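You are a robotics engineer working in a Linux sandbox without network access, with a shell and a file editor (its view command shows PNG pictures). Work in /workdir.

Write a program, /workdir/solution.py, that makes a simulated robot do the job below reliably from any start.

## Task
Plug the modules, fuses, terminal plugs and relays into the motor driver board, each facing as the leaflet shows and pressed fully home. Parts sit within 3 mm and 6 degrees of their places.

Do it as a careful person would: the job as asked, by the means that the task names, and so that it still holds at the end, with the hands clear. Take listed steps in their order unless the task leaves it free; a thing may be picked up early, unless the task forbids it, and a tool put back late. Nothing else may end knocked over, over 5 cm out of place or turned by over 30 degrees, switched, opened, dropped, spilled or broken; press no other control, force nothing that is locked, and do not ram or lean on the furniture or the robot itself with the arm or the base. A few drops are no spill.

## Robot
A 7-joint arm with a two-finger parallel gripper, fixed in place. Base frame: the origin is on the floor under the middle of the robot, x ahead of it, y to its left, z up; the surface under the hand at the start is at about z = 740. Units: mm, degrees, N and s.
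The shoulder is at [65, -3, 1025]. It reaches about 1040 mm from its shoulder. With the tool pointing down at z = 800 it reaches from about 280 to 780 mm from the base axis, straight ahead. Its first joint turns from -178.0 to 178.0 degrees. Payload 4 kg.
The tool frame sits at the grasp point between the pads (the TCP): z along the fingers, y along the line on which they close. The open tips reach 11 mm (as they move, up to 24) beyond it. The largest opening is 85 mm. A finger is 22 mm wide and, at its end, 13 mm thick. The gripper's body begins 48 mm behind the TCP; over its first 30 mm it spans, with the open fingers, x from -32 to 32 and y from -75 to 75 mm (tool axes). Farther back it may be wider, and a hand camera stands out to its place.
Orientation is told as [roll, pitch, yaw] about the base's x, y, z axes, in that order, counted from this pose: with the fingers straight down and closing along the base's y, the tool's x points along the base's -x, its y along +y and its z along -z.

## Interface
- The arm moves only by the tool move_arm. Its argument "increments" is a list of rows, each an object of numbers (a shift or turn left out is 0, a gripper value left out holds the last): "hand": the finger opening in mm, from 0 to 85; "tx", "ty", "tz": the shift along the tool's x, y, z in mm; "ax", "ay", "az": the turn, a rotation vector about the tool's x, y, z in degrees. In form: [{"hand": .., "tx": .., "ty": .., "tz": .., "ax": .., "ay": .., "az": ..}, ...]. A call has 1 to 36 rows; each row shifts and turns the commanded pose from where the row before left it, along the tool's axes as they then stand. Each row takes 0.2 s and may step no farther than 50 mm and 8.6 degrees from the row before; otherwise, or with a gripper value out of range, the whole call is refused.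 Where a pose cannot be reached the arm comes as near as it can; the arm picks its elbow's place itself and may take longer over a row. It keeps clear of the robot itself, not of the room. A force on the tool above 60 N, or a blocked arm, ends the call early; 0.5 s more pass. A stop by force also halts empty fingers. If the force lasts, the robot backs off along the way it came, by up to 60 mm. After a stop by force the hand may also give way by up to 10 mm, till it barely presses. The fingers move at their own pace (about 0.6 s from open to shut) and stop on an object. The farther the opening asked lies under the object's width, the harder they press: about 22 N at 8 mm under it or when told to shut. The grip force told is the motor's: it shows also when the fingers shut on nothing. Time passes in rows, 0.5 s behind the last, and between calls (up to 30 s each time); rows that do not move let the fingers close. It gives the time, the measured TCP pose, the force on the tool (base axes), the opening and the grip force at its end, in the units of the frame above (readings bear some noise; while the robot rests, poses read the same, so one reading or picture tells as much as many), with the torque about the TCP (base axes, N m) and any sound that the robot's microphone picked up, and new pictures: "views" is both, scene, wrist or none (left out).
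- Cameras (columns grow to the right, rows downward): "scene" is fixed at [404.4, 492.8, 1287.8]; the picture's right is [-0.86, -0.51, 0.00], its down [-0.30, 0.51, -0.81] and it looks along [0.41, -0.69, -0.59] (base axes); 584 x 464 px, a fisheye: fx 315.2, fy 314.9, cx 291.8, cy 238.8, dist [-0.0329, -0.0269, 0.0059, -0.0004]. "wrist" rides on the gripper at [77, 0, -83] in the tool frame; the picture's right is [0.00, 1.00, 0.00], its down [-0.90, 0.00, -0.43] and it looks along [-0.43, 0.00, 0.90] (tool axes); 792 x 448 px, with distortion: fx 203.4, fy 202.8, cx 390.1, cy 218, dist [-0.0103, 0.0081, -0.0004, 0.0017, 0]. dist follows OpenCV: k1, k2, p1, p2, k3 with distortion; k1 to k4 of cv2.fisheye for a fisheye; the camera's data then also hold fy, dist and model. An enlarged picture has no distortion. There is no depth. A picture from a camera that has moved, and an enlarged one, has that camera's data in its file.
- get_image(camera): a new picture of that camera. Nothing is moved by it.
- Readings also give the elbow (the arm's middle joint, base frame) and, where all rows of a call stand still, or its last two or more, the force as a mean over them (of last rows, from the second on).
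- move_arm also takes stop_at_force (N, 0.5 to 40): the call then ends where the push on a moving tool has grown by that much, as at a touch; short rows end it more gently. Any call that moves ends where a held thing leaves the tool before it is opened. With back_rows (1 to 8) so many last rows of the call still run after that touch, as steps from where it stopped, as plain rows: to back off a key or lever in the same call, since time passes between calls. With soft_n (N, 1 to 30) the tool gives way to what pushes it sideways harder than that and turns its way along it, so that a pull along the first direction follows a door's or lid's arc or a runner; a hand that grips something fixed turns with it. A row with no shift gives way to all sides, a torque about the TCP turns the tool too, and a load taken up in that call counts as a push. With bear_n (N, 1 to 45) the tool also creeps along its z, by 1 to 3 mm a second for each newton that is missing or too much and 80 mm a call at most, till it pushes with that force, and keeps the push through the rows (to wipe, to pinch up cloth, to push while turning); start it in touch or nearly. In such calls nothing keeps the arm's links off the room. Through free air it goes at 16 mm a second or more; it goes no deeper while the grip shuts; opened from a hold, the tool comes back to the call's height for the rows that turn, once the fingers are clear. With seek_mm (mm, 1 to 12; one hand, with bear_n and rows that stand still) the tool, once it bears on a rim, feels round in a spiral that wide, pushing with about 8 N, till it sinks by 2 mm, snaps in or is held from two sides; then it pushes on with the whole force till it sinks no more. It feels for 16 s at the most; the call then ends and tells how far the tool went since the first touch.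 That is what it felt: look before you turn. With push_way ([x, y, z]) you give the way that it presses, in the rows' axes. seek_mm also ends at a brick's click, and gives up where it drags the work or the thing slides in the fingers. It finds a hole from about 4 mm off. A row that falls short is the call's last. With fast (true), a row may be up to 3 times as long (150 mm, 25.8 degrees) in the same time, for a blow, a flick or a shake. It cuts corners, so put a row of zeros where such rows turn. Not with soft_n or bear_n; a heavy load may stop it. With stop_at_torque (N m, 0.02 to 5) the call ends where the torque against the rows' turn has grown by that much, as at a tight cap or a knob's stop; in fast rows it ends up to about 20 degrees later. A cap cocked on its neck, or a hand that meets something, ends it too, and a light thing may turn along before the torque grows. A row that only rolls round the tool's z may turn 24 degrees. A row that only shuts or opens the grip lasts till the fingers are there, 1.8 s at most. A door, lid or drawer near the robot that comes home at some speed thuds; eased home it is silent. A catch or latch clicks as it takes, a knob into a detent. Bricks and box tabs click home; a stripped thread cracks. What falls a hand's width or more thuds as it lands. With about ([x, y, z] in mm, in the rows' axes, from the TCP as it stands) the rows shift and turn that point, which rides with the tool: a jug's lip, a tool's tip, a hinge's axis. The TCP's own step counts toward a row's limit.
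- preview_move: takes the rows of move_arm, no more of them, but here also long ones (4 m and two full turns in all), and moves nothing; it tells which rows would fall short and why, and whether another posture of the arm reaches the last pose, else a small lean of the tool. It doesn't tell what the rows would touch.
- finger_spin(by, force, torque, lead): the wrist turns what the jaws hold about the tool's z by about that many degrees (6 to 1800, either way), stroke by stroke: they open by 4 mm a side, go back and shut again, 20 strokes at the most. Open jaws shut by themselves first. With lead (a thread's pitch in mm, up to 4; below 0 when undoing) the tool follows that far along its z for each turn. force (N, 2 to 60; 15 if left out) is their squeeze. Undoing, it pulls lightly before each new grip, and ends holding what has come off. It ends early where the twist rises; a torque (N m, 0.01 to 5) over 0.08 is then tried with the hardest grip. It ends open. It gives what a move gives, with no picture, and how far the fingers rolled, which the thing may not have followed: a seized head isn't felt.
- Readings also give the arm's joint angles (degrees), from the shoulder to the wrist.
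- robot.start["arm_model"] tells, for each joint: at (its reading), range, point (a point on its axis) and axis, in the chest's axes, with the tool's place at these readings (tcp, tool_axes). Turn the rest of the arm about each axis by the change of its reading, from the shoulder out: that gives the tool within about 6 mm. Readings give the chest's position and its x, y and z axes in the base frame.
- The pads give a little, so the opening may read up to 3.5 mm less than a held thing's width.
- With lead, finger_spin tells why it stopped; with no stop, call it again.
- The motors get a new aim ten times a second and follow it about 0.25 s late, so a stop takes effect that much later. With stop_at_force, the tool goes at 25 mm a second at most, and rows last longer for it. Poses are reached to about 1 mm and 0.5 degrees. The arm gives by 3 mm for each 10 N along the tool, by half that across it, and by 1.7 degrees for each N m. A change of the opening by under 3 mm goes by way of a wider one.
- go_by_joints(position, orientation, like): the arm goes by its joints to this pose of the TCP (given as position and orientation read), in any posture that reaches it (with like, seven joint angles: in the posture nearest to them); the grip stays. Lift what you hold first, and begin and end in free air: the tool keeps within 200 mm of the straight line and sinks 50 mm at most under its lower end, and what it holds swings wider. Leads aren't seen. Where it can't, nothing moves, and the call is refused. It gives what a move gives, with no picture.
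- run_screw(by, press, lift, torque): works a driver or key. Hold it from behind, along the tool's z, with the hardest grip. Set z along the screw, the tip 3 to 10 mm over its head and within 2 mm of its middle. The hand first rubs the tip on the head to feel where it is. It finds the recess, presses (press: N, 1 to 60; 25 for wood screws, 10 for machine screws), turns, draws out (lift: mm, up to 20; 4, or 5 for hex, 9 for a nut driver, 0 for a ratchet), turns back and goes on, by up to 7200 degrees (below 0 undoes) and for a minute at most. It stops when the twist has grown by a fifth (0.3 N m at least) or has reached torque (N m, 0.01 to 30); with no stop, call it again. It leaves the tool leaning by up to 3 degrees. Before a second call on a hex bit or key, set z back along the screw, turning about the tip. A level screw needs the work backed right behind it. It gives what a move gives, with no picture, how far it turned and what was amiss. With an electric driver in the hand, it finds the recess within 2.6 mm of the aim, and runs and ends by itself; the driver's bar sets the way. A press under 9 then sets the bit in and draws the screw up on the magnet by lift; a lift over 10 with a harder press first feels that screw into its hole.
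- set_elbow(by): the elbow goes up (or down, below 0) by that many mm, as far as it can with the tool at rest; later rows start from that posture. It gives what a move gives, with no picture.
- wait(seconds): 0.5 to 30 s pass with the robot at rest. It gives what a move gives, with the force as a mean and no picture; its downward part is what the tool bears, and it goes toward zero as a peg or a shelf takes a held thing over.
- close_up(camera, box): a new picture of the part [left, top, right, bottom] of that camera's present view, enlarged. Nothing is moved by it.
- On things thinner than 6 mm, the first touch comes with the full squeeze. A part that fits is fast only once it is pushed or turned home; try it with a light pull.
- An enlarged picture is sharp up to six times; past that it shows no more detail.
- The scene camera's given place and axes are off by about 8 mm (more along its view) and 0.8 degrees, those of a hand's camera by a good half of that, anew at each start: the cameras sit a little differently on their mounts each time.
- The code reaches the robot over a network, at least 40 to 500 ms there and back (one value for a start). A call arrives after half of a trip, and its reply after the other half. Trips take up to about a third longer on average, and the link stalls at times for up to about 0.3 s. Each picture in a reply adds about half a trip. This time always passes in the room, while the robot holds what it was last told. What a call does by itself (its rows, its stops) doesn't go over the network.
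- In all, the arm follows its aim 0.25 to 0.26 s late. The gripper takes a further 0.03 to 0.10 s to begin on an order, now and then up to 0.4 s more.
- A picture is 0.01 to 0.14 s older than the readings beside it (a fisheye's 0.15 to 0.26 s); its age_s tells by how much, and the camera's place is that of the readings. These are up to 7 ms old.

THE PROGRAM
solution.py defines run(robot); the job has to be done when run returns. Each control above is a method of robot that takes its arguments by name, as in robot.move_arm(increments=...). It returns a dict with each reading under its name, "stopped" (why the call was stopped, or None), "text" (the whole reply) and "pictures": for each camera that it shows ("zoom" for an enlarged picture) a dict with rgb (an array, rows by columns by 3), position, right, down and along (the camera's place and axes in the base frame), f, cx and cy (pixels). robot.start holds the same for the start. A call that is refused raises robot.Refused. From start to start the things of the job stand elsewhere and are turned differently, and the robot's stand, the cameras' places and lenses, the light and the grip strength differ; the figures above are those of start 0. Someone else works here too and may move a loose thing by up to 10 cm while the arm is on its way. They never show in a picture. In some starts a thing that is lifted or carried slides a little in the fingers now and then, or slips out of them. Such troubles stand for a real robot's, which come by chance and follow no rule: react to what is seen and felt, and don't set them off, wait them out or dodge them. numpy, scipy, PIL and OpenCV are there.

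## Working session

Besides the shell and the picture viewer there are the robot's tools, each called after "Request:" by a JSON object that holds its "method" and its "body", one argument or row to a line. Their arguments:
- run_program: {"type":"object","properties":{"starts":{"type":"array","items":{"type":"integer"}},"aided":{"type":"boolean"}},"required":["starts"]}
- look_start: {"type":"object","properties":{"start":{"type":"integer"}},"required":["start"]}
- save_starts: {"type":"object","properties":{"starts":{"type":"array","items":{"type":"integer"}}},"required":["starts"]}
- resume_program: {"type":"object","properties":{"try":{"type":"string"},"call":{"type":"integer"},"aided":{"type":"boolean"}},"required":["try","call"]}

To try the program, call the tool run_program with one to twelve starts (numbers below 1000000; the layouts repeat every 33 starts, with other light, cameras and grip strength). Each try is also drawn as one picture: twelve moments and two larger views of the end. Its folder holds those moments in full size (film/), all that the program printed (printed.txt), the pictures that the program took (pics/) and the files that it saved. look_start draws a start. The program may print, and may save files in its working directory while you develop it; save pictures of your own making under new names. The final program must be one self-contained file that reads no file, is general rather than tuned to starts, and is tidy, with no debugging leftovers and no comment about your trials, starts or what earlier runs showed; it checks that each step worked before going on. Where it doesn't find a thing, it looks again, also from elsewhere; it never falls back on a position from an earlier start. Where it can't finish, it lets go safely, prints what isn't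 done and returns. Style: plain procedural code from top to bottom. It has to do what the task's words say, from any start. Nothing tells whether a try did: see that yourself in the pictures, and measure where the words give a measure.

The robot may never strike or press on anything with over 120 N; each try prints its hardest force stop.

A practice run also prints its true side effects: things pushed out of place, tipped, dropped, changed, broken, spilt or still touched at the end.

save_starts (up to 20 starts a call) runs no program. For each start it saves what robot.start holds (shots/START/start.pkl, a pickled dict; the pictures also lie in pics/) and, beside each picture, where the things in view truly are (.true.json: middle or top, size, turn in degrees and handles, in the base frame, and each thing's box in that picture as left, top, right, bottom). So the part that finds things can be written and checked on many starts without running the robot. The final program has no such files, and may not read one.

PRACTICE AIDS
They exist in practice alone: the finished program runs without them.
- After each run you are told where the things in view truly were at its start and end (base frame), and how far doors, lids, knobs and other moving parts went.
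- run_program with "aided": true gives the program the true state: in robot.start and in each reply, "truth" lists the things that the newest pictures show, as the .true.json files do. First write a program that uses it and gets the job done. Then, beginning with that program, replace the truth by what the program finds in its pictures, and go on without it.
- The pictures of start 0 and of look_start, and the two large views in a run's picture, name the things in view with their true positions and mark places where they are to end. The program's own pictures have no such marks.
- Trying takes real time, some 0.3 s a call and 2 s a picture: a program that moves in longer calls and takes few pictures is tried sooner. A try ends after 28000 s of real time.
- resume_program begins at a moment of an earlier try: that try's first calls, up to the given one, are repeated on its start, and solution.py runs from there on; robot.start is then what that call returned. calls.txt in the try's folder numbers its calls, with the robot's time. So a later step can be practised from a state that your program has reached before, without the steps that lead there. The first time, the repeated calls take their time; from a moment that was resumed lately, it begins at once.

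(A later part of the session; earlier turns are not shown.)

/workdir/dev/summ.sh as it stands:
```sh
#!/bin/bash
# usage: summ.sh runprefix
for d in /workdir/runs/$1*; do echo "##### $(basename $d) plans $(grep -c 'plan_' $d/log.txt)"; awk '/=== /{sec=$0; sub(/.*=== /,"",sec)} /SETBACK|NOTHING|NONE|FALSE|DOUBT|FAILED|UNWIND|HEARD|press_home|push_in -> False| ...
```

Request:
{"method": "run_program", "body": {
  "starts": [16,17,19,11],
  "aided": true
}}

```text
start 16: the program ran to its end; ended at 1648 s after 839 calls; force stops 0; side effects: none; picture: runs/025_start16/film.png
truly, at the start (base frame, mm): plug-in relay middle [728.0, 203.0, 761.0], turned 48.0 degrees; plug-in relay middle [420.0, 127.0, 761.0], turned -15.0 degrees; plug-in relay middle [554.0, -200.0, 753.0], turned -90.0 degrees; stepper driver middle [509.0, 335.0, 755.0], turned 30.0 degrees; stepper driver middle [459.0, -3.0, 751.0], turned -15.0 degrees; stepper driver middle [459.0, -224.0, 747.0], turned 105.0 degrees; wide terminal plug middle [526.0, 212.0, 754.0], turned -108.0 degrees; wide terminal plug middle [619.0, -196.0, 750.0], turned 159.0 degrees; wide terminal plug middle [365.0, -63.0, 750.0], turned -122.0 degrees; display module middle [682.0, -288.0, 749.0], turned -85.0 degrees; processor module middle [415.0, -143.0, 747.0], turned 38.0 degrees; narrow terminal plug middle [371.0, 185.0, 750.0], turned 59.0 degrees; red blade fuse middle [464.0, 92.0, 744.0], turned 97.0 degrees; brown blade fuse middle [427.0, -331.0, 742.0], turned 93.0 degrees; grey blade fuse middle [826.0, 221.0, 742.0], turned -57.0 degrees; leaflet middle [844.0, -41.0, 873.0], turned -90.0 degrees
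truly, at the end (base frame, mm): plug-in relay middle [728.0, 203.0, 761.0], turned 48.0 degrees; plug-in relay middle [420.0, 127.0, 761.0], turned -15.0 degrees; plug-in relay middle [554.0, -200.0, 753.0], turned -90.0 degrees; stepper driver middle [561.0, 80.0, 767.0], turned -90.0 degrees; stepper driver middle [561.0, 30.0, 767.0], turned -91.0 degrees; stepper driver middle [561.0, -20.0, 767.0], turned -90.0 degrees; wide terminal plug middle [526.0, 212.0, 754.0], turned -108.0 degrees; wide terminal plug middle [505.0, 80.0, 767.0], turned -90.0 degrees; wide terminal plug middle [365.0, -63.0, 750.0], turned -122.0 degrees; display module middle [621.0, -80.0, 765.0], turned -89.0 degrees; processor module middle [561.0, -80.0, 763.0], turned -90.0 degrees; narrow terminal plug middle [371.0, 185.0, 750.0], turned 59.0 degrees; grey blade fuse middle [816.0, 193.0, 742.0], turned -39.0 degrees; leaflet middle [844.0, -41.0, 873.0], turned -90.0 degrees
DRIVER 2: there is no free way for the arm
DRIVER 2: there is no free way for the arm
CRASH

start 17: the program ran to its end; ended at 1782 s after 881 calls; force stops 0; side effects: none; picture: runs/025_start17/film.png
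truly, at the start (base frame, mm): plug-in relay middle [738.0, 222.0, 751.0], turned -173.0 degrees; plug-in relay middle [451.0, 262.0, 761.0], turned -48.0 degrees; plug-in relay middle [567.0, -77.0, 765.0], turned 114.0 degrees; stepper driver middle [852.0, 426.0, 751.0], turned -5.0 degrees; stepper driver middle [469.0, -106.0, 751.0], turned 99.0 degrees; wide terminal plug middle [840.0, 314.0, 750.0], turned -162.0 degrees; wide terminal plug middle [622.0, 4.0, 747.0], turned -158.0 degrees; wide terminal plug middle [765.0, -129.0, 750.0], turned 172.0 degrees; display module middle [730.0, -43.0, 749.0], turned 77.0 degrees; processor module middle [759.0, 336.0, 747.0], turned 120.0 degrees; narrow terminal plug middle [470.0, 472.0, 750.0], turned 78.0 degrees; red blade fuse middle [401.0, 255.0, 742.0], turned -2.0 degrees; brown blade fuse middle [700.0, -124.0, 746.0], turned -126.0 degrees; grey blade fuse middle [588.0, 407.0, 746.0], turned -58.0 degrees
truly, at the end (base frame, mm): plug-in relay middle [671.0, 180.0, 780.0], turned -90.0 degrees; plug-in relay middle [670.0, 280.0, 780.0], turned -90.0 degrees; plug-in relay middle [671.0, 230.0, 780.0], turned -90.0 degrees; stepper driver middle [611.0, 180.0, 767.0], turned -89.0 degrees; stepper driver middle [611.0, 230.0, 767.0], turned -90.0 degrees; stepper driver middle [611.0, 280.0, 767.0], turned -90.0 degrees; wide terminal plug middle [555.0, 230.0, 767.0], turned -90.0 degrees; wide terminal plug middle [556.0, 180.0, 767.0], turned -90.0 degrees; wide terminal plug middle [555.0, 280.0, 767.0], turned -90.0 degrees; display module middle [671.0, 120.0, 765.0], turned -90.0 degrees; processor module middle [611.0, 120.0, 764.0], turned -90.0 degrees; narrow terminal plug middle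 [555.0, 120.0, 767.0], turned -90.0 degrees; red blade fuse middle [557.0, 60.0, 768.0], turned -90.0 degrees; brown blade fuse middle [611.0, 60.0, 768.0], turned 90.0 degrees; grey blade fuse middle [671.0, 60.0, 768.0], turned 90.0 degrees; leaflet middle [900.0, 62.0, 873.0], turned -91.0 degrees
All parts are home.

start 19: the program ran to its end; ended at 1495 s after 812 calls; force stops 0; side effects: none; picture: runs/025_start19/film.png
truly, at the start (base frame, mm): plug-in relay middle [634.0, 89.0, 761.0], turned 7.0 degrees; plug-in relay middle [703.0, 165.0, 754.0], turned 180.0 degrees; plug-in relay middle [740.0, -40.0, 761.0], turned 58.0 degrees; stepper driver middle [734.0, 3.0, 750.0], turned 171.0 degrees; stepper driver middle [581.0, 287.0, 755.0], turned -35.0 degrees; stepper driver middle [395.0, -326.0, 751.0], turned 110.0 degrees; wide terminal plug middle [472.0, -51.0, 750.0], turned -8.0 degrees; wide terminal plug middle [744.0, -423.0, 750.0], turned 114.0 degrees; wide terminal plug middle [462.0, -299.0, 750.0], turned -90.0 degrees; display module middle [678.0, -448.0, 749.0], turned -145.0 degrees; processor module middle [772.0, 133.0, 747.0], turned -92.0 degrees; narrow terminal plug middle [474.0, -98.0, 750.0], turned -41.0 degrees; red blade fuse middle [765.0, 211.0, 742.0], turned 148.0 degrees; brown blade fuse middle [470.0, -162.0, 742.0], turned -88.0 degrees; grey blade fuse middle [721.0, 236.0, 742.0], turned 154.0 degrees
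truly, at the end (base frame, mm): plug-in relay middle [671.0, -20.0, 780.0], turned -90.0 degrees; plug-in relay middle [671.0, -70.0, 780.0], turned -90.0 degrees; plug-in relay middle [671.0, 30.0, 780.0], turned -90.0 degrees; stepper driver middle [611.0, -70.0, 768.0], turned -91.0 degrees; stepper driver middle [611.0, 30.0, 767.0], turned -89.0 degrees; stepper driver middle [611.0, -20.0, 767.0], turned -90.0 degrees; wide terminal plug middle [555.0, -20.0, 767.0], turned -89.0 degrees; wide terminal plug middle [555.0, -70.0, 768.0], turned -90.0 degrees; wide terminal plug middle [555.0, 30.0, 767.0], turned -90.0 degrees; display module middle [671.0, -130.0, 765.0], turned -90.0 degrees; processor module middle [611.0, -130.0, 763.0], turned -90.0 degrees; narrow terminal plug middle [555.0, -130.0, 767.0], turned -89.0 degrees; red blade fuse middle [557.0, -190.0, 768.0], turned -90.0 degrees; brown blade fuse middle [611.0, -190.0, 768.0], turned 90.0 degrees; grey blade fuse middle [671.0, -190.0, 768.0], turned 90.0 degrees; leaflet middle [897.0, -150.0, 873.0], turned -84.0 degrees
RELAY 3: there is no free way for the arm
All parts are home.

start 11: the program ran to its end; ended at 1658 s after 1002 calls; force stops 0; side effects: none; picture: runs/025_start11/film.png
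truly, at the start (base frame, mm): plug-in relay middle [521.0, 255.0, 761.0], turned -23.0 degrees; plug-in relay middle [473.0, 172.0, 761.0], turned -120.0 degrees; plug-in relay middle [406.0, -52.0, 761.0], turned 161.0 degrees; stepper driver middle [662.0, 408.0, 751.0], turned -30.0 degrees; stepper driver middle [421.0, 344.0, 751.0], turned -148.0 degrees; stepper driver middle [719.0, -254.0, 747.0], turned 77.0 degrees; wide terminal plug middle [725.0, 85.0, 750.0], turned 93.0 degrees; wide terminal plug middle [866.0, -273.0, 750.0], turned 119.0 degrees; wide terminal plug middle [726.0, -125.0, 750.0], turned 89.0 degrees; display module middle [477.0, -30.0, 749.0], turned 93.0 degrees; processor module middle [443.0, 84.0, 747.0], turned 23.0 degrees; narrow terminal plug middle [516.0, 379.0, 745.0], turned 12.0 degrees; red blade fuse middle [581.0, 370.0, 746.0], turned 89.0 degrees; brown blade fuse middle [459.0, -300.0, 742.0], turned 83.0 degrees; grey blade fuse middle [659.0, 172.0, 751.0], turned 165.0 degrees
truly, at the end (base frame, mm): plug-in relay middle [671.0, 80.0, 780.0], turned -90.0 degrees; plug-in relay middle [671.0, 31.0, 780.0], turned -90.0 degrees; plug-in relay middle [671.0, 130.0, 780.0], turned -90.0 degrees; stepper driver middle [611.0, 80.0, 767.0], turned -90.0 degrees; stepper driver middle [611.0, 30.0, 768.0], turned -89.0 degrees; stepper driver middle [611.0, 130.0, 768.0], turned -89.0 degrees; wide terminal plug middle [555.0, 80.0, 767.0], turned -89.0 degrees; wide terminal plug middle [555.0, 30.0, 767.0], turned -90.0 degrees; wide terminal plug middle [555.0, 130.0, 767.0], turned -91.0 degrees; display module middle [671.0, -30.0, 765.0], turned -90.0 degrees; processor module middle [611.0, -31.0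, 763.0], turned -90.0 degrees; narrow terminal plug middle [555.0, -30.0, 768.0], turned -88.0 degrees; red blade fuse middle [557.0, -90.0, 768.0], turned -90.0 degrees; brown blade fuse middle [611.0, -90.0, 768.0], turned 90.0 degrees; grey blade fuse middle [671.0, -90.0, 768.0], turned 90.0 degrees; leaflet middle [865.0, -3.0, 873.0], turned -85.0 degrees
All parts are home.
```

```bash
cd /workdir; dev/summ.sh 025; awk '/=== FUSE 2 A/,/=== FUSE 5 A/' runs/025_start16/log.txt | cut -c1-210
```

```text
##### 025_start11 plans 22
[] 239.8 follow_up -> missing {'grey fuse': 1}
[] 239.8 search_for ('grey fuse',)
[] 272.5 unwind UNWIND [-131.0, -42.9, -114.2, 115.4, -61.3, 48.8, 59.2]
[] 284.1 inspect -> NOTHING at [549. 81. 749.]
[] 284.1 follow_up -> missing {'grey fuse': 1}
[FUSE 10 A] 819.0 unwind UNWIND [-58.4, 65.5, -62.9, 133.2, 153.3, 53.2, 70.5]
[MOTOR 2]1000.0 plug_in -> FALSE
[MOTOR 2]1128.8 push_in -> False snap False off [1.3 1. 6.3] | 6.7:1 6.5:6 6.4:8 6.3:12 6.4:15 6.3:21
[MOTOR 3]1257.5 push_in -> False snap False off [-0.2 0.5 6.1] | 6.4:1 6.0:4 5.9:9 6.1:14 6.1:17
[MOTOR 3]1274.8 push_in -> False snap False off [0.9 0.2 6.3] | 6.7:0 6.6:2 6.5:9 6.4:11 6.3:16
[RELAY 3]1503.5 push_in -> False snap False off [-0.7 0.6 9.4] | 9.5:6 9.5:10 9.4:12 9.4:15 9.4:21
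[RELAY 3]1520.7 push_in -> False snap False off [-0.8 1.3 9.3] | 9.4:7 9.3:12 9.3:13 9.3:18
[RELAY 3]1558.5 push_in -> False snap False off [ 1.9 -0.6 8.3] | 8.7:5 8.7:6 8.6:9 8.6:14 8.6:15 8.3:20
[RELAY 3]1575.5 push_in -> False snap False off [-0.2 0.6 9.6] | 9.7:5 9.7:9 9.6:12 9.6:15
[RELAY 3]1657.5 END cpu 485 pics 172 todo []
##### 025_start16 plans 39
[DRIVER 2] 573.6 travel SETBACK there is no free way for the arm short 0
   (x2)
[FUSE 2 A] 797.8 plan_grip -> #13 NONE grey fuse [825.5 220.4 742.2] tilt 87 yaw 123
[FUSE 2 A] 797.8 plan_push -> #14 grey fuse [825.5 220.4 742.2] tilt 87 yaw 123 cost 4.8 PUSH [0. 1. 0.] L28 lean 28 up [-0.26 0.39 -0.88]
[FUSE 2 A] 831.7 plan_grip -> #15 NONE grey fuse [825.6 220.6 742.2] tilt 87 yaw 123
[FUSE 2 A] 831.7 plan_push -> #16 grey fuse [825.6 220.6 742.2] tilt 87 yaw 123 cost 5.6 PUSH [-0.5 0.87 0. ] L56 lean 32 up [-0.5 0.18 -0.85]
[FUSE 2 A] 875.0 inspect -> NOTHING at [798. 269. 742.]
[FUSE 2 A] 875.0 search_for ('grey fuse', array([797.53, 269.24, 742.23]))
[FUSE 2 A] 883.9 plan_grip -> #17 NONE grey fuse [825.1 220.5 742.2] tilt 87 yaw 123
[FUSE 2 A] 883.9 plan_push -> #18 grey fuse [825.1 220.5 742.2] tilt 87 yaw 123 cost 8.6 PUSH [-0.5 0.87 0. ] L63 lean 32 up [-0.5 0.18 -0.85]
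[FUSE 2 A] 930.0 inspect -> NOTHING at [794. 275. 742.]
[FUSE 2 A] 930.0 search_for ('grey fuse', array([793.6 , 275.25, 742.23]))
[FUSE 2 A] 939.0 plan_grip -> #19 NONE grey fuse [824.1 219.7 742.2] tilt 87 yaw 121
[FUSE 2 A] 939.0 plan_push -> #20 grey fuse [824.1 219.7 742.2] tilt 87 yaw 121 cost 3.1 PUSH [-0.26 -0.97 0. ] L21 lean 24 up [-0. -0.41 -0.91]
[FUSE 2 A] 984.2 plan_grip -> #21 NONE grey fuse [823. 213. 742.2] tilt 87 yaw 129
[FUSE 2 A] 984.2 plan_push -> #22 grey fuse [823. 213. 742.2] tilt 87 yaw 129 cost 3.5 PUSH [-0.26 -0.97 0. ] L14 lean 24 up [ 0. 0.41 -0.91]
[FUSE 2 A]1021.7 plan_grip -> #23 NONE grey fuse [823. 213. 742.2] tilt 87 yaw 129
[FUSE 2 A]1021.7 plan_push -> #24 grey fuse [823. 213. 742.2] tilt 87 yaw 129 cost 4.7 PUSH [-0.5 -0.87 0. ] L21 lean 24 up [-0. -0.41 -0.91]
[FUSE 2 A]1061.0 plan_grip -> #25 NONE grey fuse [822.2 211.2 741.4] tilt 87 yaw 135
[FUSE 2 A]1061.0 plan_push -> #26 grey fuse [822.2 211.2 741.4] tilt 87 yaw 135 cost 6.5 PUSH [-0.26 -0.97 0. ] L14 lean 24 up [ 0. 0.41 -0.91]
[FUSE 2 A]1111.7 plan_grip -> #27 NONE grey fuse [821. 208.7 742.2] tilt 87 yaw 136
[FUSE 2 A]1111.7 plan_push -> #28 grey fuse [821. 208.7 742.2] tilt 87 yaw 136 cost 7.6 PUSH [-0.5 -0.87 0. ] L14 lean 24 up [-0. -0.41 -0.91]
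[FUSE 2 A]1329.8 plan_grip -> #29 NONE grey fuse [820.4 207.6 742.2] tilt 87 yaw 140
[FUSE 2 A]1329.8 plan_push -> #30 grey fuse [820.4 207.6 742.2] tilt 87 yaw 140 cost 3.9 PUSH [-0.26 -0.97 0. ] L14 lean 24 up [ 0. 0.41 -0.91]
[FUSE 2 A]1378.7 plan_grip -> #31 NONE grey fuse [819.5 205.3 742.2] tilt 87 yaw 139
[FUSE 2 A]1378.7 plan_push -> #32 grey fuse [819.5 205.3 742.2] tilt 87 yaw 139 cost 3.9 PUSH [-0.26 -0.97 0. ] L14 lean 24 up [-0. -0.41 -0.91]
[FUSE 2 A]1424.9 plan_grip -> #33 NONE grey fuse [816.4 192.8 742.2] tilt 87 yaw 141
[FUSE 2 A]1424.9 plan_push -> #34 NONE grey fuse [816.4 192.8 742.2] tilt 87 yaw 141
[FUSE 2 A]1424.9 fill -> FAILED
[FUSE 10 A]1495.8 unwind UNWIND [15.8, 57.1, 66.4, 138.6, -126.1, 77.2, -44.1]
[MOTOR 2]1647.9 Traceback (most recent call last):
[MOTOR 2] if time.time()-DEV.t0>DEV.limit: raise RuntimeError('dev time limit')
[MOTOR 2]RuntimeError: dev time limit
[MOTOR 2]1647.9 END cpu 611 pics 162 todo ['FUSE 2 A', 'MOTOR 2', 'MOTOR 3', '12 V IN', 'RELAY 1', 'RELAY 2', 'RELAY 3']
##### 025_start17 plans 25
[FUSE 2 A] 642.2 plan_grip -> #7 NONE grey fuse [588.4 407.4 746.5] tilt 87 yaw 122
[FUSE 2 A] 642.2 plan_push -> #8 grey fuse [588.4 407.4 746.5] tilt 87 yaw 122 cost 1.1 PUSH [ 0. -1. 0.] L56 lean 0 up [ 0. 0. -1.]
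[FUSE 5 A] 732.4 plan_grip -> #10 NONE brown fuse [ 699.3 -124.3 746.5] tilt 87 yaw -126
[FUSE 5 A] 732.4 plan_push -> #11 brown fuse [ 699.3 -124.3 746.5] tilt 87 yaw -126 cost 1.0 PUSH [ 0. -1. 0.] L49 lean 0 up [ 0. 0. -1.]
[FUSE 10 A] 838.9 unwind UNWIND [-20.8, 48.0, -42.2, 131.9, 145.8, 50.3, 39.4]
[MOTOR 1] 926.2 plug_in -> FALSE
[MOTOR 2]1127.5 push_in -> False snap False off [-0.1 -3.3 -5.1] | 6.8:1 5.7:3 5.2:6 4.0:8 2.2:10 0.3:11 -1.9:11 -2.2:14 -3.0:19 -3.7:20 -5.1:22
[MOTOR 2]1143.1 push_in -> False snap False off [-0.1 -0.4 1.6] | 6.4:-0 3.8:-1 1.6:2
[MOTOR 2]1160.0 push_in -> False snap False off [0.2 0.1 1. ] | 6.1:-1 3.9:0 1.0:0
[MOTOR 2]1186.1 push_in -> True snap False off [ 0.1 -2.7 -1.1] | 6.5:-0 4.2:1 2.1:4 1.7:6 0.7:9 -0.6:10 -0.8:13 -0.9:18 -1.0:22 -1.1:27
[MOTOR 2]1204.9 make_sure -> False
[RELAY 3]1781.7 END cpu 509 pics 150 todo []
##### 025_start19 plans 22
[FUSE 2 A] 774.2 unwind UNWIND [27.2, 62.5, -29.8, 128.8, 157.6, 80.0, -156.7]
[RELAY 3]1289.2 travel SETBACK there is no free way for the arm short 0
[RELAY 3]1301.6 inspect -> NOTHING at [702. 165. 754.]
[RELAY 3]1301.6 search_for ('relay', array([702.19, 165.33, 754.2 ]))
[RELAY 3]1494.5 END cpu 456 pics 144 todo []
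 797.8  fill === FUSE 2 A
 797.8   plan_grip -> #13 NONE grey fuse [825.5 220.4 742.2] tilt 87 yaw 123
 797.8   plan_push -> #14 grey fuse [825.5 220.4 742.2] tilt 87 yaw 123 cost 4.8 PUSH [0. 1. 0.] L28 lean 28 up [-0.26  0.39 -0.88]
 817.6   edge_to -> err [ 0.4 -0.5  0.1] Fz -0.4
 820.4   pushed -> length 28.9 expect [825.57 249.28 742.23] yaw 90
 831.7    search_pose -> processor module [818.  216.2 762.1] tilt 90 yaw -139 v[93, 94] agree 0.23 match 0.91 lead 42 merit 325
 831.7    search_pose -> display module [822.5 219.2 764.8] tilt 97 yaw -170 v[93, 94] agree 0.45 match 0.39 lead 6 merit 205
 831.7    search_pose -> grey fuse [825.6 220.6 742.2] tilt 87 yaw -57 v[93, 94] agree 0.76 match 2.80 lead 127 merit 959
 831.7   inspect -> FOUND grey fuse [825.6 220.6 742.2] tilt 87 yaw -57 lead 127 TRUE d[-0.4 -0.4  0.2] tilt -0 yaw +0
 831.7   plan_grip -> #15 NONE grey fuse [825.6 220.6 742.2] tilt 87 yaw 123
 831.7   plan_push -> #16 grey fuse [825.6 220.6 742.2] tilt 87 yaw 123 cost 5.6 PUSH [-0.5   0.87  0.  ] L56 lean 32 up [-0.5   0.18 -0.85]
 859.1   edge_to -> err [-0.1 -0.5 -0. ] Fz -0.1
 863.4   pushed -> length 56.2 expect [797.53 269.24 742.23] yaw 120
 875.0   inspect -> NOTHING at [798. 269. 742.]
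 875.0   search_for ('grey fuse', array([797.53, 269.24, 742.23]))
 883.9      search_pose -> processor module [825.3 223.6 757.5] tilt 93 yaw -98 v[98, 99] agree 0.16 match 0.20 lead 2 merit 113
 883.9      search_pose -> display module [816.9 227.8 762.7] tilt 62 yaw 125 v[98, 99] agree 0.11 match -0.52 lead 18 merit -264
 883.9      search_pose -> grey fuse [825.1 220.5 742.2] tilt 87 yaw 123 v[98, 99] agree 0.74 match 2.76 lead 249 merit 932
 883.9     inspect -> FOUND grey fuse [825.1 220.5 742.2] tilt 87 yaw 123 lead 249 TRUE d[0.1 0.5 0.2] tilt -0 yaw -1
 883.9    follow_up -> missing {}
 883.9   plan_grip -> #17 NONE grey fuse [825.1 220.5 742.2] tilt 87 yaw 123
 883.9   plan_push -> #18 grey fuse [825.1 220.5 742.2] tilt 87 yaw 123 cost 8.6 PUSH [-0.5   0.87  0.  ] L63 lean 32 up [-0.5   0.18 -0.85]
 916.4   edge_to -> err [-0.6  0.1 -0.1] Fz -0.1
 921.2   pushed -> length 63.1 expect [793.6  275.25 742.23] yaw 120
 930.0   inspect -> NOTHING at [794. 275. 742.]
 930.0   search_for ('grey fuse', array([793.6 , 275.25, 742.23]))
 939.0      search_pose -> processor module [817.7 218.1 761.5] tilt 82 yaw 79 v[103, 104] agree 0.15 match 0.45 lead 8 merit 209
 939.0      search_pose -> display module [817.9 217.8 765.7] tilt 89 yaw -43 v[103, 104] agree 0.35 match -0.00 lead 1 merit 84
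 939.0      search_pose -> grey fuse [824.1 219.7 742.2] tilt 87 yaw 121 v[103, 104] agree 0.83 match 2.82 lead 251 merit 927
 939.0     inspect -> FOUND grey fuse [824.1 219.7 742.2] tilt 87 yaw 121 lead 251 TRUE d[ 0.1 -0.3  0.2] tilt -0 yaw -1
 939.0    follow_up -> missing {}
 939.0   plan_grip -> #19 NONE grey fuse [824.1 219.7 742.2] tilt 87 yaw 121
 939.0   plan_push -> #20 grey fuse [824.1 219.7 742.2] tilt 87 yaw 121 cost 3.1 PUSH [-0.26 -0.97  0.  ] L21 lean 24 up [-0.   -0.41 -0.91]
 973.1   edge_to -> err [0.2 0.6 0.2] Fz -0.7
 975.1   pushed -> length 22.4 expect [818.28 198.11 742.23] yaw 165
 984.2    search_pose -> processor module [811.  188.  776.9] tilt 148 yaw -69 v[105, 106] agree 0.08 match 0.22 lead 6 merit 143
 984.2    search_pose -> display module [805.3 184.2 766.2] tilt 85 yaw -74 v[105, 106] agree 0.15 match 0.18 lead 5 merit 153
 984.2    search_pose -> grey fuse [823.  213.  742.2] tilt 87 yaw 129 v[105, 106] agree 0.83 match 2.13 lead 251 merit 738
 984.2   inspect -> FOUND grey fuse [823.  213.  742.2] tilt 87 yaw 129 lead 251 TRUE d[-0.  -0.   0.2] tilt -0 yaw +0
 984.2   plan_grip -> #21 NONE grey fuse [823.  213.  742.2] tilt 87 yaw 129
 984.2   plan_push -> #22 grey fuse [823.  213.  742.2] tilt 87 yaw 129 cost 3.5 PUSH [-0.26 -0.97  0.  ] L14 lean 24 up [ 0.    0.41 -0.91]
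1008.3   edge_to -> err [ 0.3 -0.3  0.3] Fz 0.4
1009.9   pushed -> length 13.5 expect [819.49 199.94 742.23] yaw 165
1021.7    search_pose -> processor module [820.  210.3 748.9] tilt 72 yaw 34 v[107, 108] agree 0.34 match 0.88 lead 61 merit 374
1021.7    search_pose -> display module [824.5 210.1 759.4] tilt 90 yaw 106 v[107, 108] agree 0.50 match -0.05 lead 11 merit 97
1021.7    search_pose -> grey fuse [823.  213.  742.2] tilt 87 yaw 129 v[107, 108] agree 0.83 match 2.87 lead 285 merit 991
1021.7   inspect -> FOUND grey fuse [823.  213.  742.2] tilt 87 yaw 129 lead 285 TRUE d[-0.  -0.   0.2] tilt -0 yaw -0
1021.7   plan_grip -> #23 NONE grey fuse [823.  213.  742.2] tilt 87 yaw 129
1021.7   plan_push -> #24 grey fuse [823.  213.  742.2] tilt 87 yaw 129 cost 4.7 PUSH [-0.5  -0.87  0.  ] L21 lean 24 up [-0.   -0.41 -0.91]
1049.6   edge_to -> err [-0.1  0.1 -0.2] Fz 1.5
1051.8   pushed -> length 20.1 expect [812.94 195.58 742.23] yaw 150
1061.0    search_pose -> processor module [832.5 208.2 749.1] tilt 90 yaw 175 v[109, 110] agree 0.10 match 0.40 lead 2 merit 211
1061.0    search_pose -> display module [820.6 177.8 768.6] tilt 90 yaw 0 v[109, 110] agree 0.27 match -0.00 lead 9 merit 137
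1061.0    search_pose -> grey fuse [822.2 211.2 741.4] tilt 87 yaw 135 v[109, 110] agree 0.84 match 2.19 lead 123 merit 808
1061.0   inspect -> FOUND grey fuse [822.2 211.2 741.4] tilt 87 yaw 135 lead 123 TRUE d[ 0.2  0.2 -0.6] tilt +0 yaw +0
1061.0   plan_grip -> #25 NONE grey fuse [822.2 211.2 741.4] tilt 87 yaw 135
1061.0   plan_push -> #26 grey fuse [822.2 211.2 741.4] tilt 87 yaw 135 cost 6.5 PUSH [-0.26 -0.97  0.  ] L14 lean 24 up [ 0.    0.41 -0.91]
1098.2   edge_to -> err [0.4 0.1 0.3] Fz 1.2
1099.8   pushed -> length 12.5 expect [818.96 199.17 742.23] yaw 165
1111.7    search_pose -> processor module [818.5 203.1 754.1] tilt 76 yaw 14 v[111, 112] agree 0.14 match 0.70 lead 29 merit 252
1111.7    search_pose -> display module [815.8 204.6 764.8] tilt 88 yaw 168 v[111, 112] agree 0.39 match 0.08 lead 27 merit 128
1111.7    search_pose -> grey fuse [821.  208.7 742.2] tilt 87 yaw 136 v[111, 112] agree 0.73 match 2.86 lead 302 merit 984
1111.7   inspect -> FOUND grey fuse [821.  208.7 742.2] tilt 87 yaw 136 lead 302 TRUE d[-0.  -0.3  0.2] tilt -0 yaw -0
1111.7   plan_grip -> #27 NONE grey fuse [821.  208.7 742.2] tilt 87 yaw 136
1111.7   plan_push -> #28 grey fuse [821.  208.7 742.2] tilt 87 yaw 136 cost 7.6 PUSH [-0.5  -0.87  0.  ] L14 lean 24 up [-0.   -0.41 -0.91]
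1143.3   edge_to -> err [-0.2 -0.3 -0.1] Fz 0.5
1145.6   pushed -> length 13.4 expect [814.27 197.07 742.23] yaw 150
1155.8    search_pose -> processor module [820.8 193.  746. ] tilt 91 yaw 111 v[113, 114] agree 0.13 match 0.21 lead 29 merit 145
1155.8    search_pose -> display module [825.1 189.2 749.1] tilt 85 yaw -76 v[113, 114] agree 0.11 match 0.15 lead 5 merit 183
1155.8    search_pose -> grey fuse [820.6 207.4 742.2] tilt 87 yaw 140 v[113, 114] agree 0.80 match 1.72 lead 224 merit 622
1155.8   inspect -> FOUND grey fuse [820.6 207.4 742.2] tilt 87 yaw 140 lead 224 TRUE d[ 0.6 -0.6  0.2] tilt -0 yaw -0
1155.8   survey ()
1195.5     search_pose -> narrow plug [526.1 211.5 760. ] tilt 95 yaw 161 v[122, 123] agree 0.45 match 2.54 lead 9 merit 840
1195.5     search_pose -> wide plug [526.1 211.8 754.2] tilt 0 yaw -108 v[122, 123] agree 0.84 match 2.62 lead 256 merit 1252
1195.5    inspect -> FOUND wide plug [526.1 211.8 754.2] tilt 0 yaw -108 lead 256 TRUE d[ 0.1 -0.2  0.2] tilt +0 yaw -0
1207.1     search_pose -> red fuse [463.9  92.3 743.7] tilt 97 yaw -84 v[124, 125] agree 0.81 match 2.32 lead 174 merit 682
1207.1    inspect -> FOUND red fuse [463.9  92.3 743.7] tilt 97 yaw -84 lead 174 TRUE d[-0.1  0.3 -0.3] tilt -1 yaw -1
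1215.4     search_pose -> brown fuse [417.3 130.8 748.6] tilt 92 yaw 152 v[126, 127] agree 0.21 match 2.60 lead 22 merit 860
1215.4     search_pose -> relay [420.1 127.2 761. ] tilt 0 yaw -15 v[126, 127] agree 0.69 match 2.63 lead 997 merit 3645
1215.4    inspect -> FOUND relay [420.1 127.2 761. ] tilt 0 yaw -15 lead 997 TRUE d[0.1 0.2 0. ] tilt +0 yaw +0
1230.0     search_pose -> narrow plug [371.5 185.1 750.2] tilt 0 yaw 59 v[128, 129] agree 0.77 match 2.44 lead 74 merit 583
1230.0     search_pose -> wide plug [369.  184.1 749.9] tilt 180 yaw -31 v[128, 129] agree 0.33 match 0.50 lead 13 merit 230
1230.0    inspect -> FOUND narrow plug [371.5 185.1 750.2] tilt 0 yaw 59 lead 74 TRUE d[0.5 0.1 0.2] tilt +0 yaw +0
1243.1     search_pose -> narrow plug [365.9 -63.1 750.8] tilt 31 yaw -59 v[130, 131] agree 0.25 match 2.64 lead 15 merit 888
1243.1     search_pose -> wide plug [364.7 -63.1 750.2] tilt 0 yaw -122 v[130, 131] agree 0.77 match 2.65 lead 218 merit 1406
1243.1    inspect -> FOUND wide plug [364.7 -63.1 750.2] tilt 0 yaw -122 lead 218 TRUE d[-0.3 -0.1  0.2] tilt +0 yaw +0
1257.8     search_pose -> brown fuse [ 555.5 -195.3  758.8] tilt 89 yaw 84 v[132, 133] agree 0.12 match 1.87 lead 3 merit 676
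1257.8     search_pose -> relay [ 554.  -199.5  753.6] tilt 82 yaw -91 v[132, 133] agree 0.69 match 2.37 lead 195 merit 3648
1257.8    inspect -> FOUND relay [ 554.  -199.5  753.6] tilt 82 yaw -91 lead 195 TRUE d[0.  0.5 0.6] tilt +0 yaw -1
1274.1     search_pose -> narrow plug [ 620.6 -197.5  753.3] tilt 86 yaw 65 v[134, 135] agree 0.35 match 2.49 lead 0 merit 833
1274.1     search_pose -> wide plug [ 619.7 -196.6  750.2] tilt 0 yaw 158 v[134, 135] agree 0.78 match 2.68 lead 232 merit 1276
1274.1    inspect -> FOUND wide plug [ 619.7 -196.6  750.2] tilt 0 yaw 158 lead 232 TRUE d[ 0.7 -0.6  0.2] tilt +0 yaw -1
1289.5     search_pose -> grey fuse [ 427.2 -331.5  742.2] tilt 87 yaw -87 v[136, 137] agree 0.65 match 0.25 lead 70 merit 182
1289.5     search_pose -> brown fuse [ 427.2 -331.5  742.2] tilt 87 yaw -87 v[136, 137] agree 0.65 match 2.53 lead 308 merit 876
1289.5     search_pose -> relay [ 430.7 -339.5  748.4] tilt 13 yaw 2 v[136, 137] agree 0.13 match -1.43 lead 131 merit -1208
1289.5    inspect -> FOUND brown fuse [ 427.2 -331.5  742.2] tilt 87 yaw -87 lead 308 TRUE d[ 0.2 -0.5  0.2] tilt -0 yaw -0
1311.7     search_pose -> brown fuse [724.7 207.4 755.5] tilt 88 yaw -124 v[138, 139] agree 0.21 match 2.55 lead 50 merit 856
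1311.7     search_pose -> relay [728.  203.4 761.1] tilt 0 yaw 48 v[138, 139] agree 0.61 match 2.64 lead 991 merit 3644
1311.7    inspect -> FOUND relay [728.  203.4 761.1] tilt 0 yaw 48 lead 991 TRUE d[0.  0.4 0.1] tilt +0 yaw -0
1329.8     search_pose -> processor module [813.4 204.4 756.9] tilt 61 yaw 22 v[140, 141] agree 0.18 match 0.67 lead 4 merit 321
1329.8     search_pose -> display module [810.8 200.9 764.4] tilt 76 yaw 19 v[140, 141] agree 0.27 match 0.32 lead 13 merit 247
1329.8     search_pose -> grey fuse [820.4 207.6 742.2] tilt 87 yaw 140 v[140, 141] agree 0.80 match 2.82 lead 316 merit 938
1329.8    inspect -> FOUND grey fuse [820.4 207.6 742.2] tilt 87 yaw 140 lead 316 TRUE d[ 0.4 -0.4  0.2] tilt -0 yaw -0
1329.8   follow_up -> missing {}
1329.8   plan_grip -> #29 NONE grey fuse [820.4 207.6 742.2] tilt 87 yaw 140
1329.8   plan_push -> #30 grey fuse [820.4 207.6 742.2] tilt 87 yaw 140 cost 3.9 PUSH [-0.26 -0.97  0.  ] L14 lean 24 up [ 0.    0.41 -0.91]
1364.4   edge_to -> err [-0.1 -0.1  0.4] Fz 0.4
1366.0   pushed -> length 12.9 expect [817.01 195.17 742.23] yaw 165
1378.7    search_pose -> processor module [814.2 201.1 764.6] tilt 82 yaw 96 v[142, 143] agree 0.15 match 0.60 lead 39 merit 258
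1378.7    search_pose -> display module [816.1 199.4 763.9] tilt 87 yaw -93 v[142, 143] agree 0.42 match 0.16 lead 31 merit 171
1378.7    search_pose -> grey fuse [819.5 205.3 742.2] tilt 87 yaw 139 v[142, 143] agree 0.81 match 2.85 lead 270 merit 944
1378.7   inspect -> FOUND grey fuse [819.5 205.3 742.2] tilt 87 yaw 139 lead 270 TRUE d[0.5 0.3 0.2] tilt -0 yaw +0
1378.7   plan_grip -> #31 NONE grey fuse [819.5 205.3 742.2] tilt 87 yaw 139
1378.7   plan_push -> #32 grey fuse [819.5 205.3 742.2] tilt 87 yaw 139 cost 3.9 PUSH [-0.26 -0.97  0.  ] L14 lean 24 up [-0.   -0.41 -0.91]
1409.7   edge_to -> err [-0.1  0.3 -0.4] Fz -0.2
1411.5   pushed -> length 14.3 expect [815.8  191.52 742.23] yaw 165
1424.9    search_pose -> processor module [822.2 179.2 741.5] tilt 136 yaw 127 v[144, 145] agree 0.21 match 0.78 lead 4 merit 581
1424.9    search_pose -> display module [824.4 177.2 749.5] tilt 90 yaw -42 v[144, 145] agree 0.16 match 0.87 lead 23 merit 603
1424.9    search_pose -> grey fuse [816.4 192.8 742.2] tilt 87 yaw 141 v[144, 145] agree 0.78 match 2.71 lead 276 merit 887
1424.9   inspect -> FOUND grey fuse [816.4 192.8 742.2] tilt 87 yaw 141 lead 276 TRUE d[ 0.4 -0.2  0.2] tilt -0 yaw +0
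1424.9   plan_grip -> #33 NONE grey fuse [816.4 192.8 742.2] tilt 87 yaw 141
1424.9   plan_push -> #34 NONE grey fuse [816.4 192.8 742.2] tilt 87 yaw 141
1424.9  fill -> FAILED
1424.9  fill === FUSE 5 A
```

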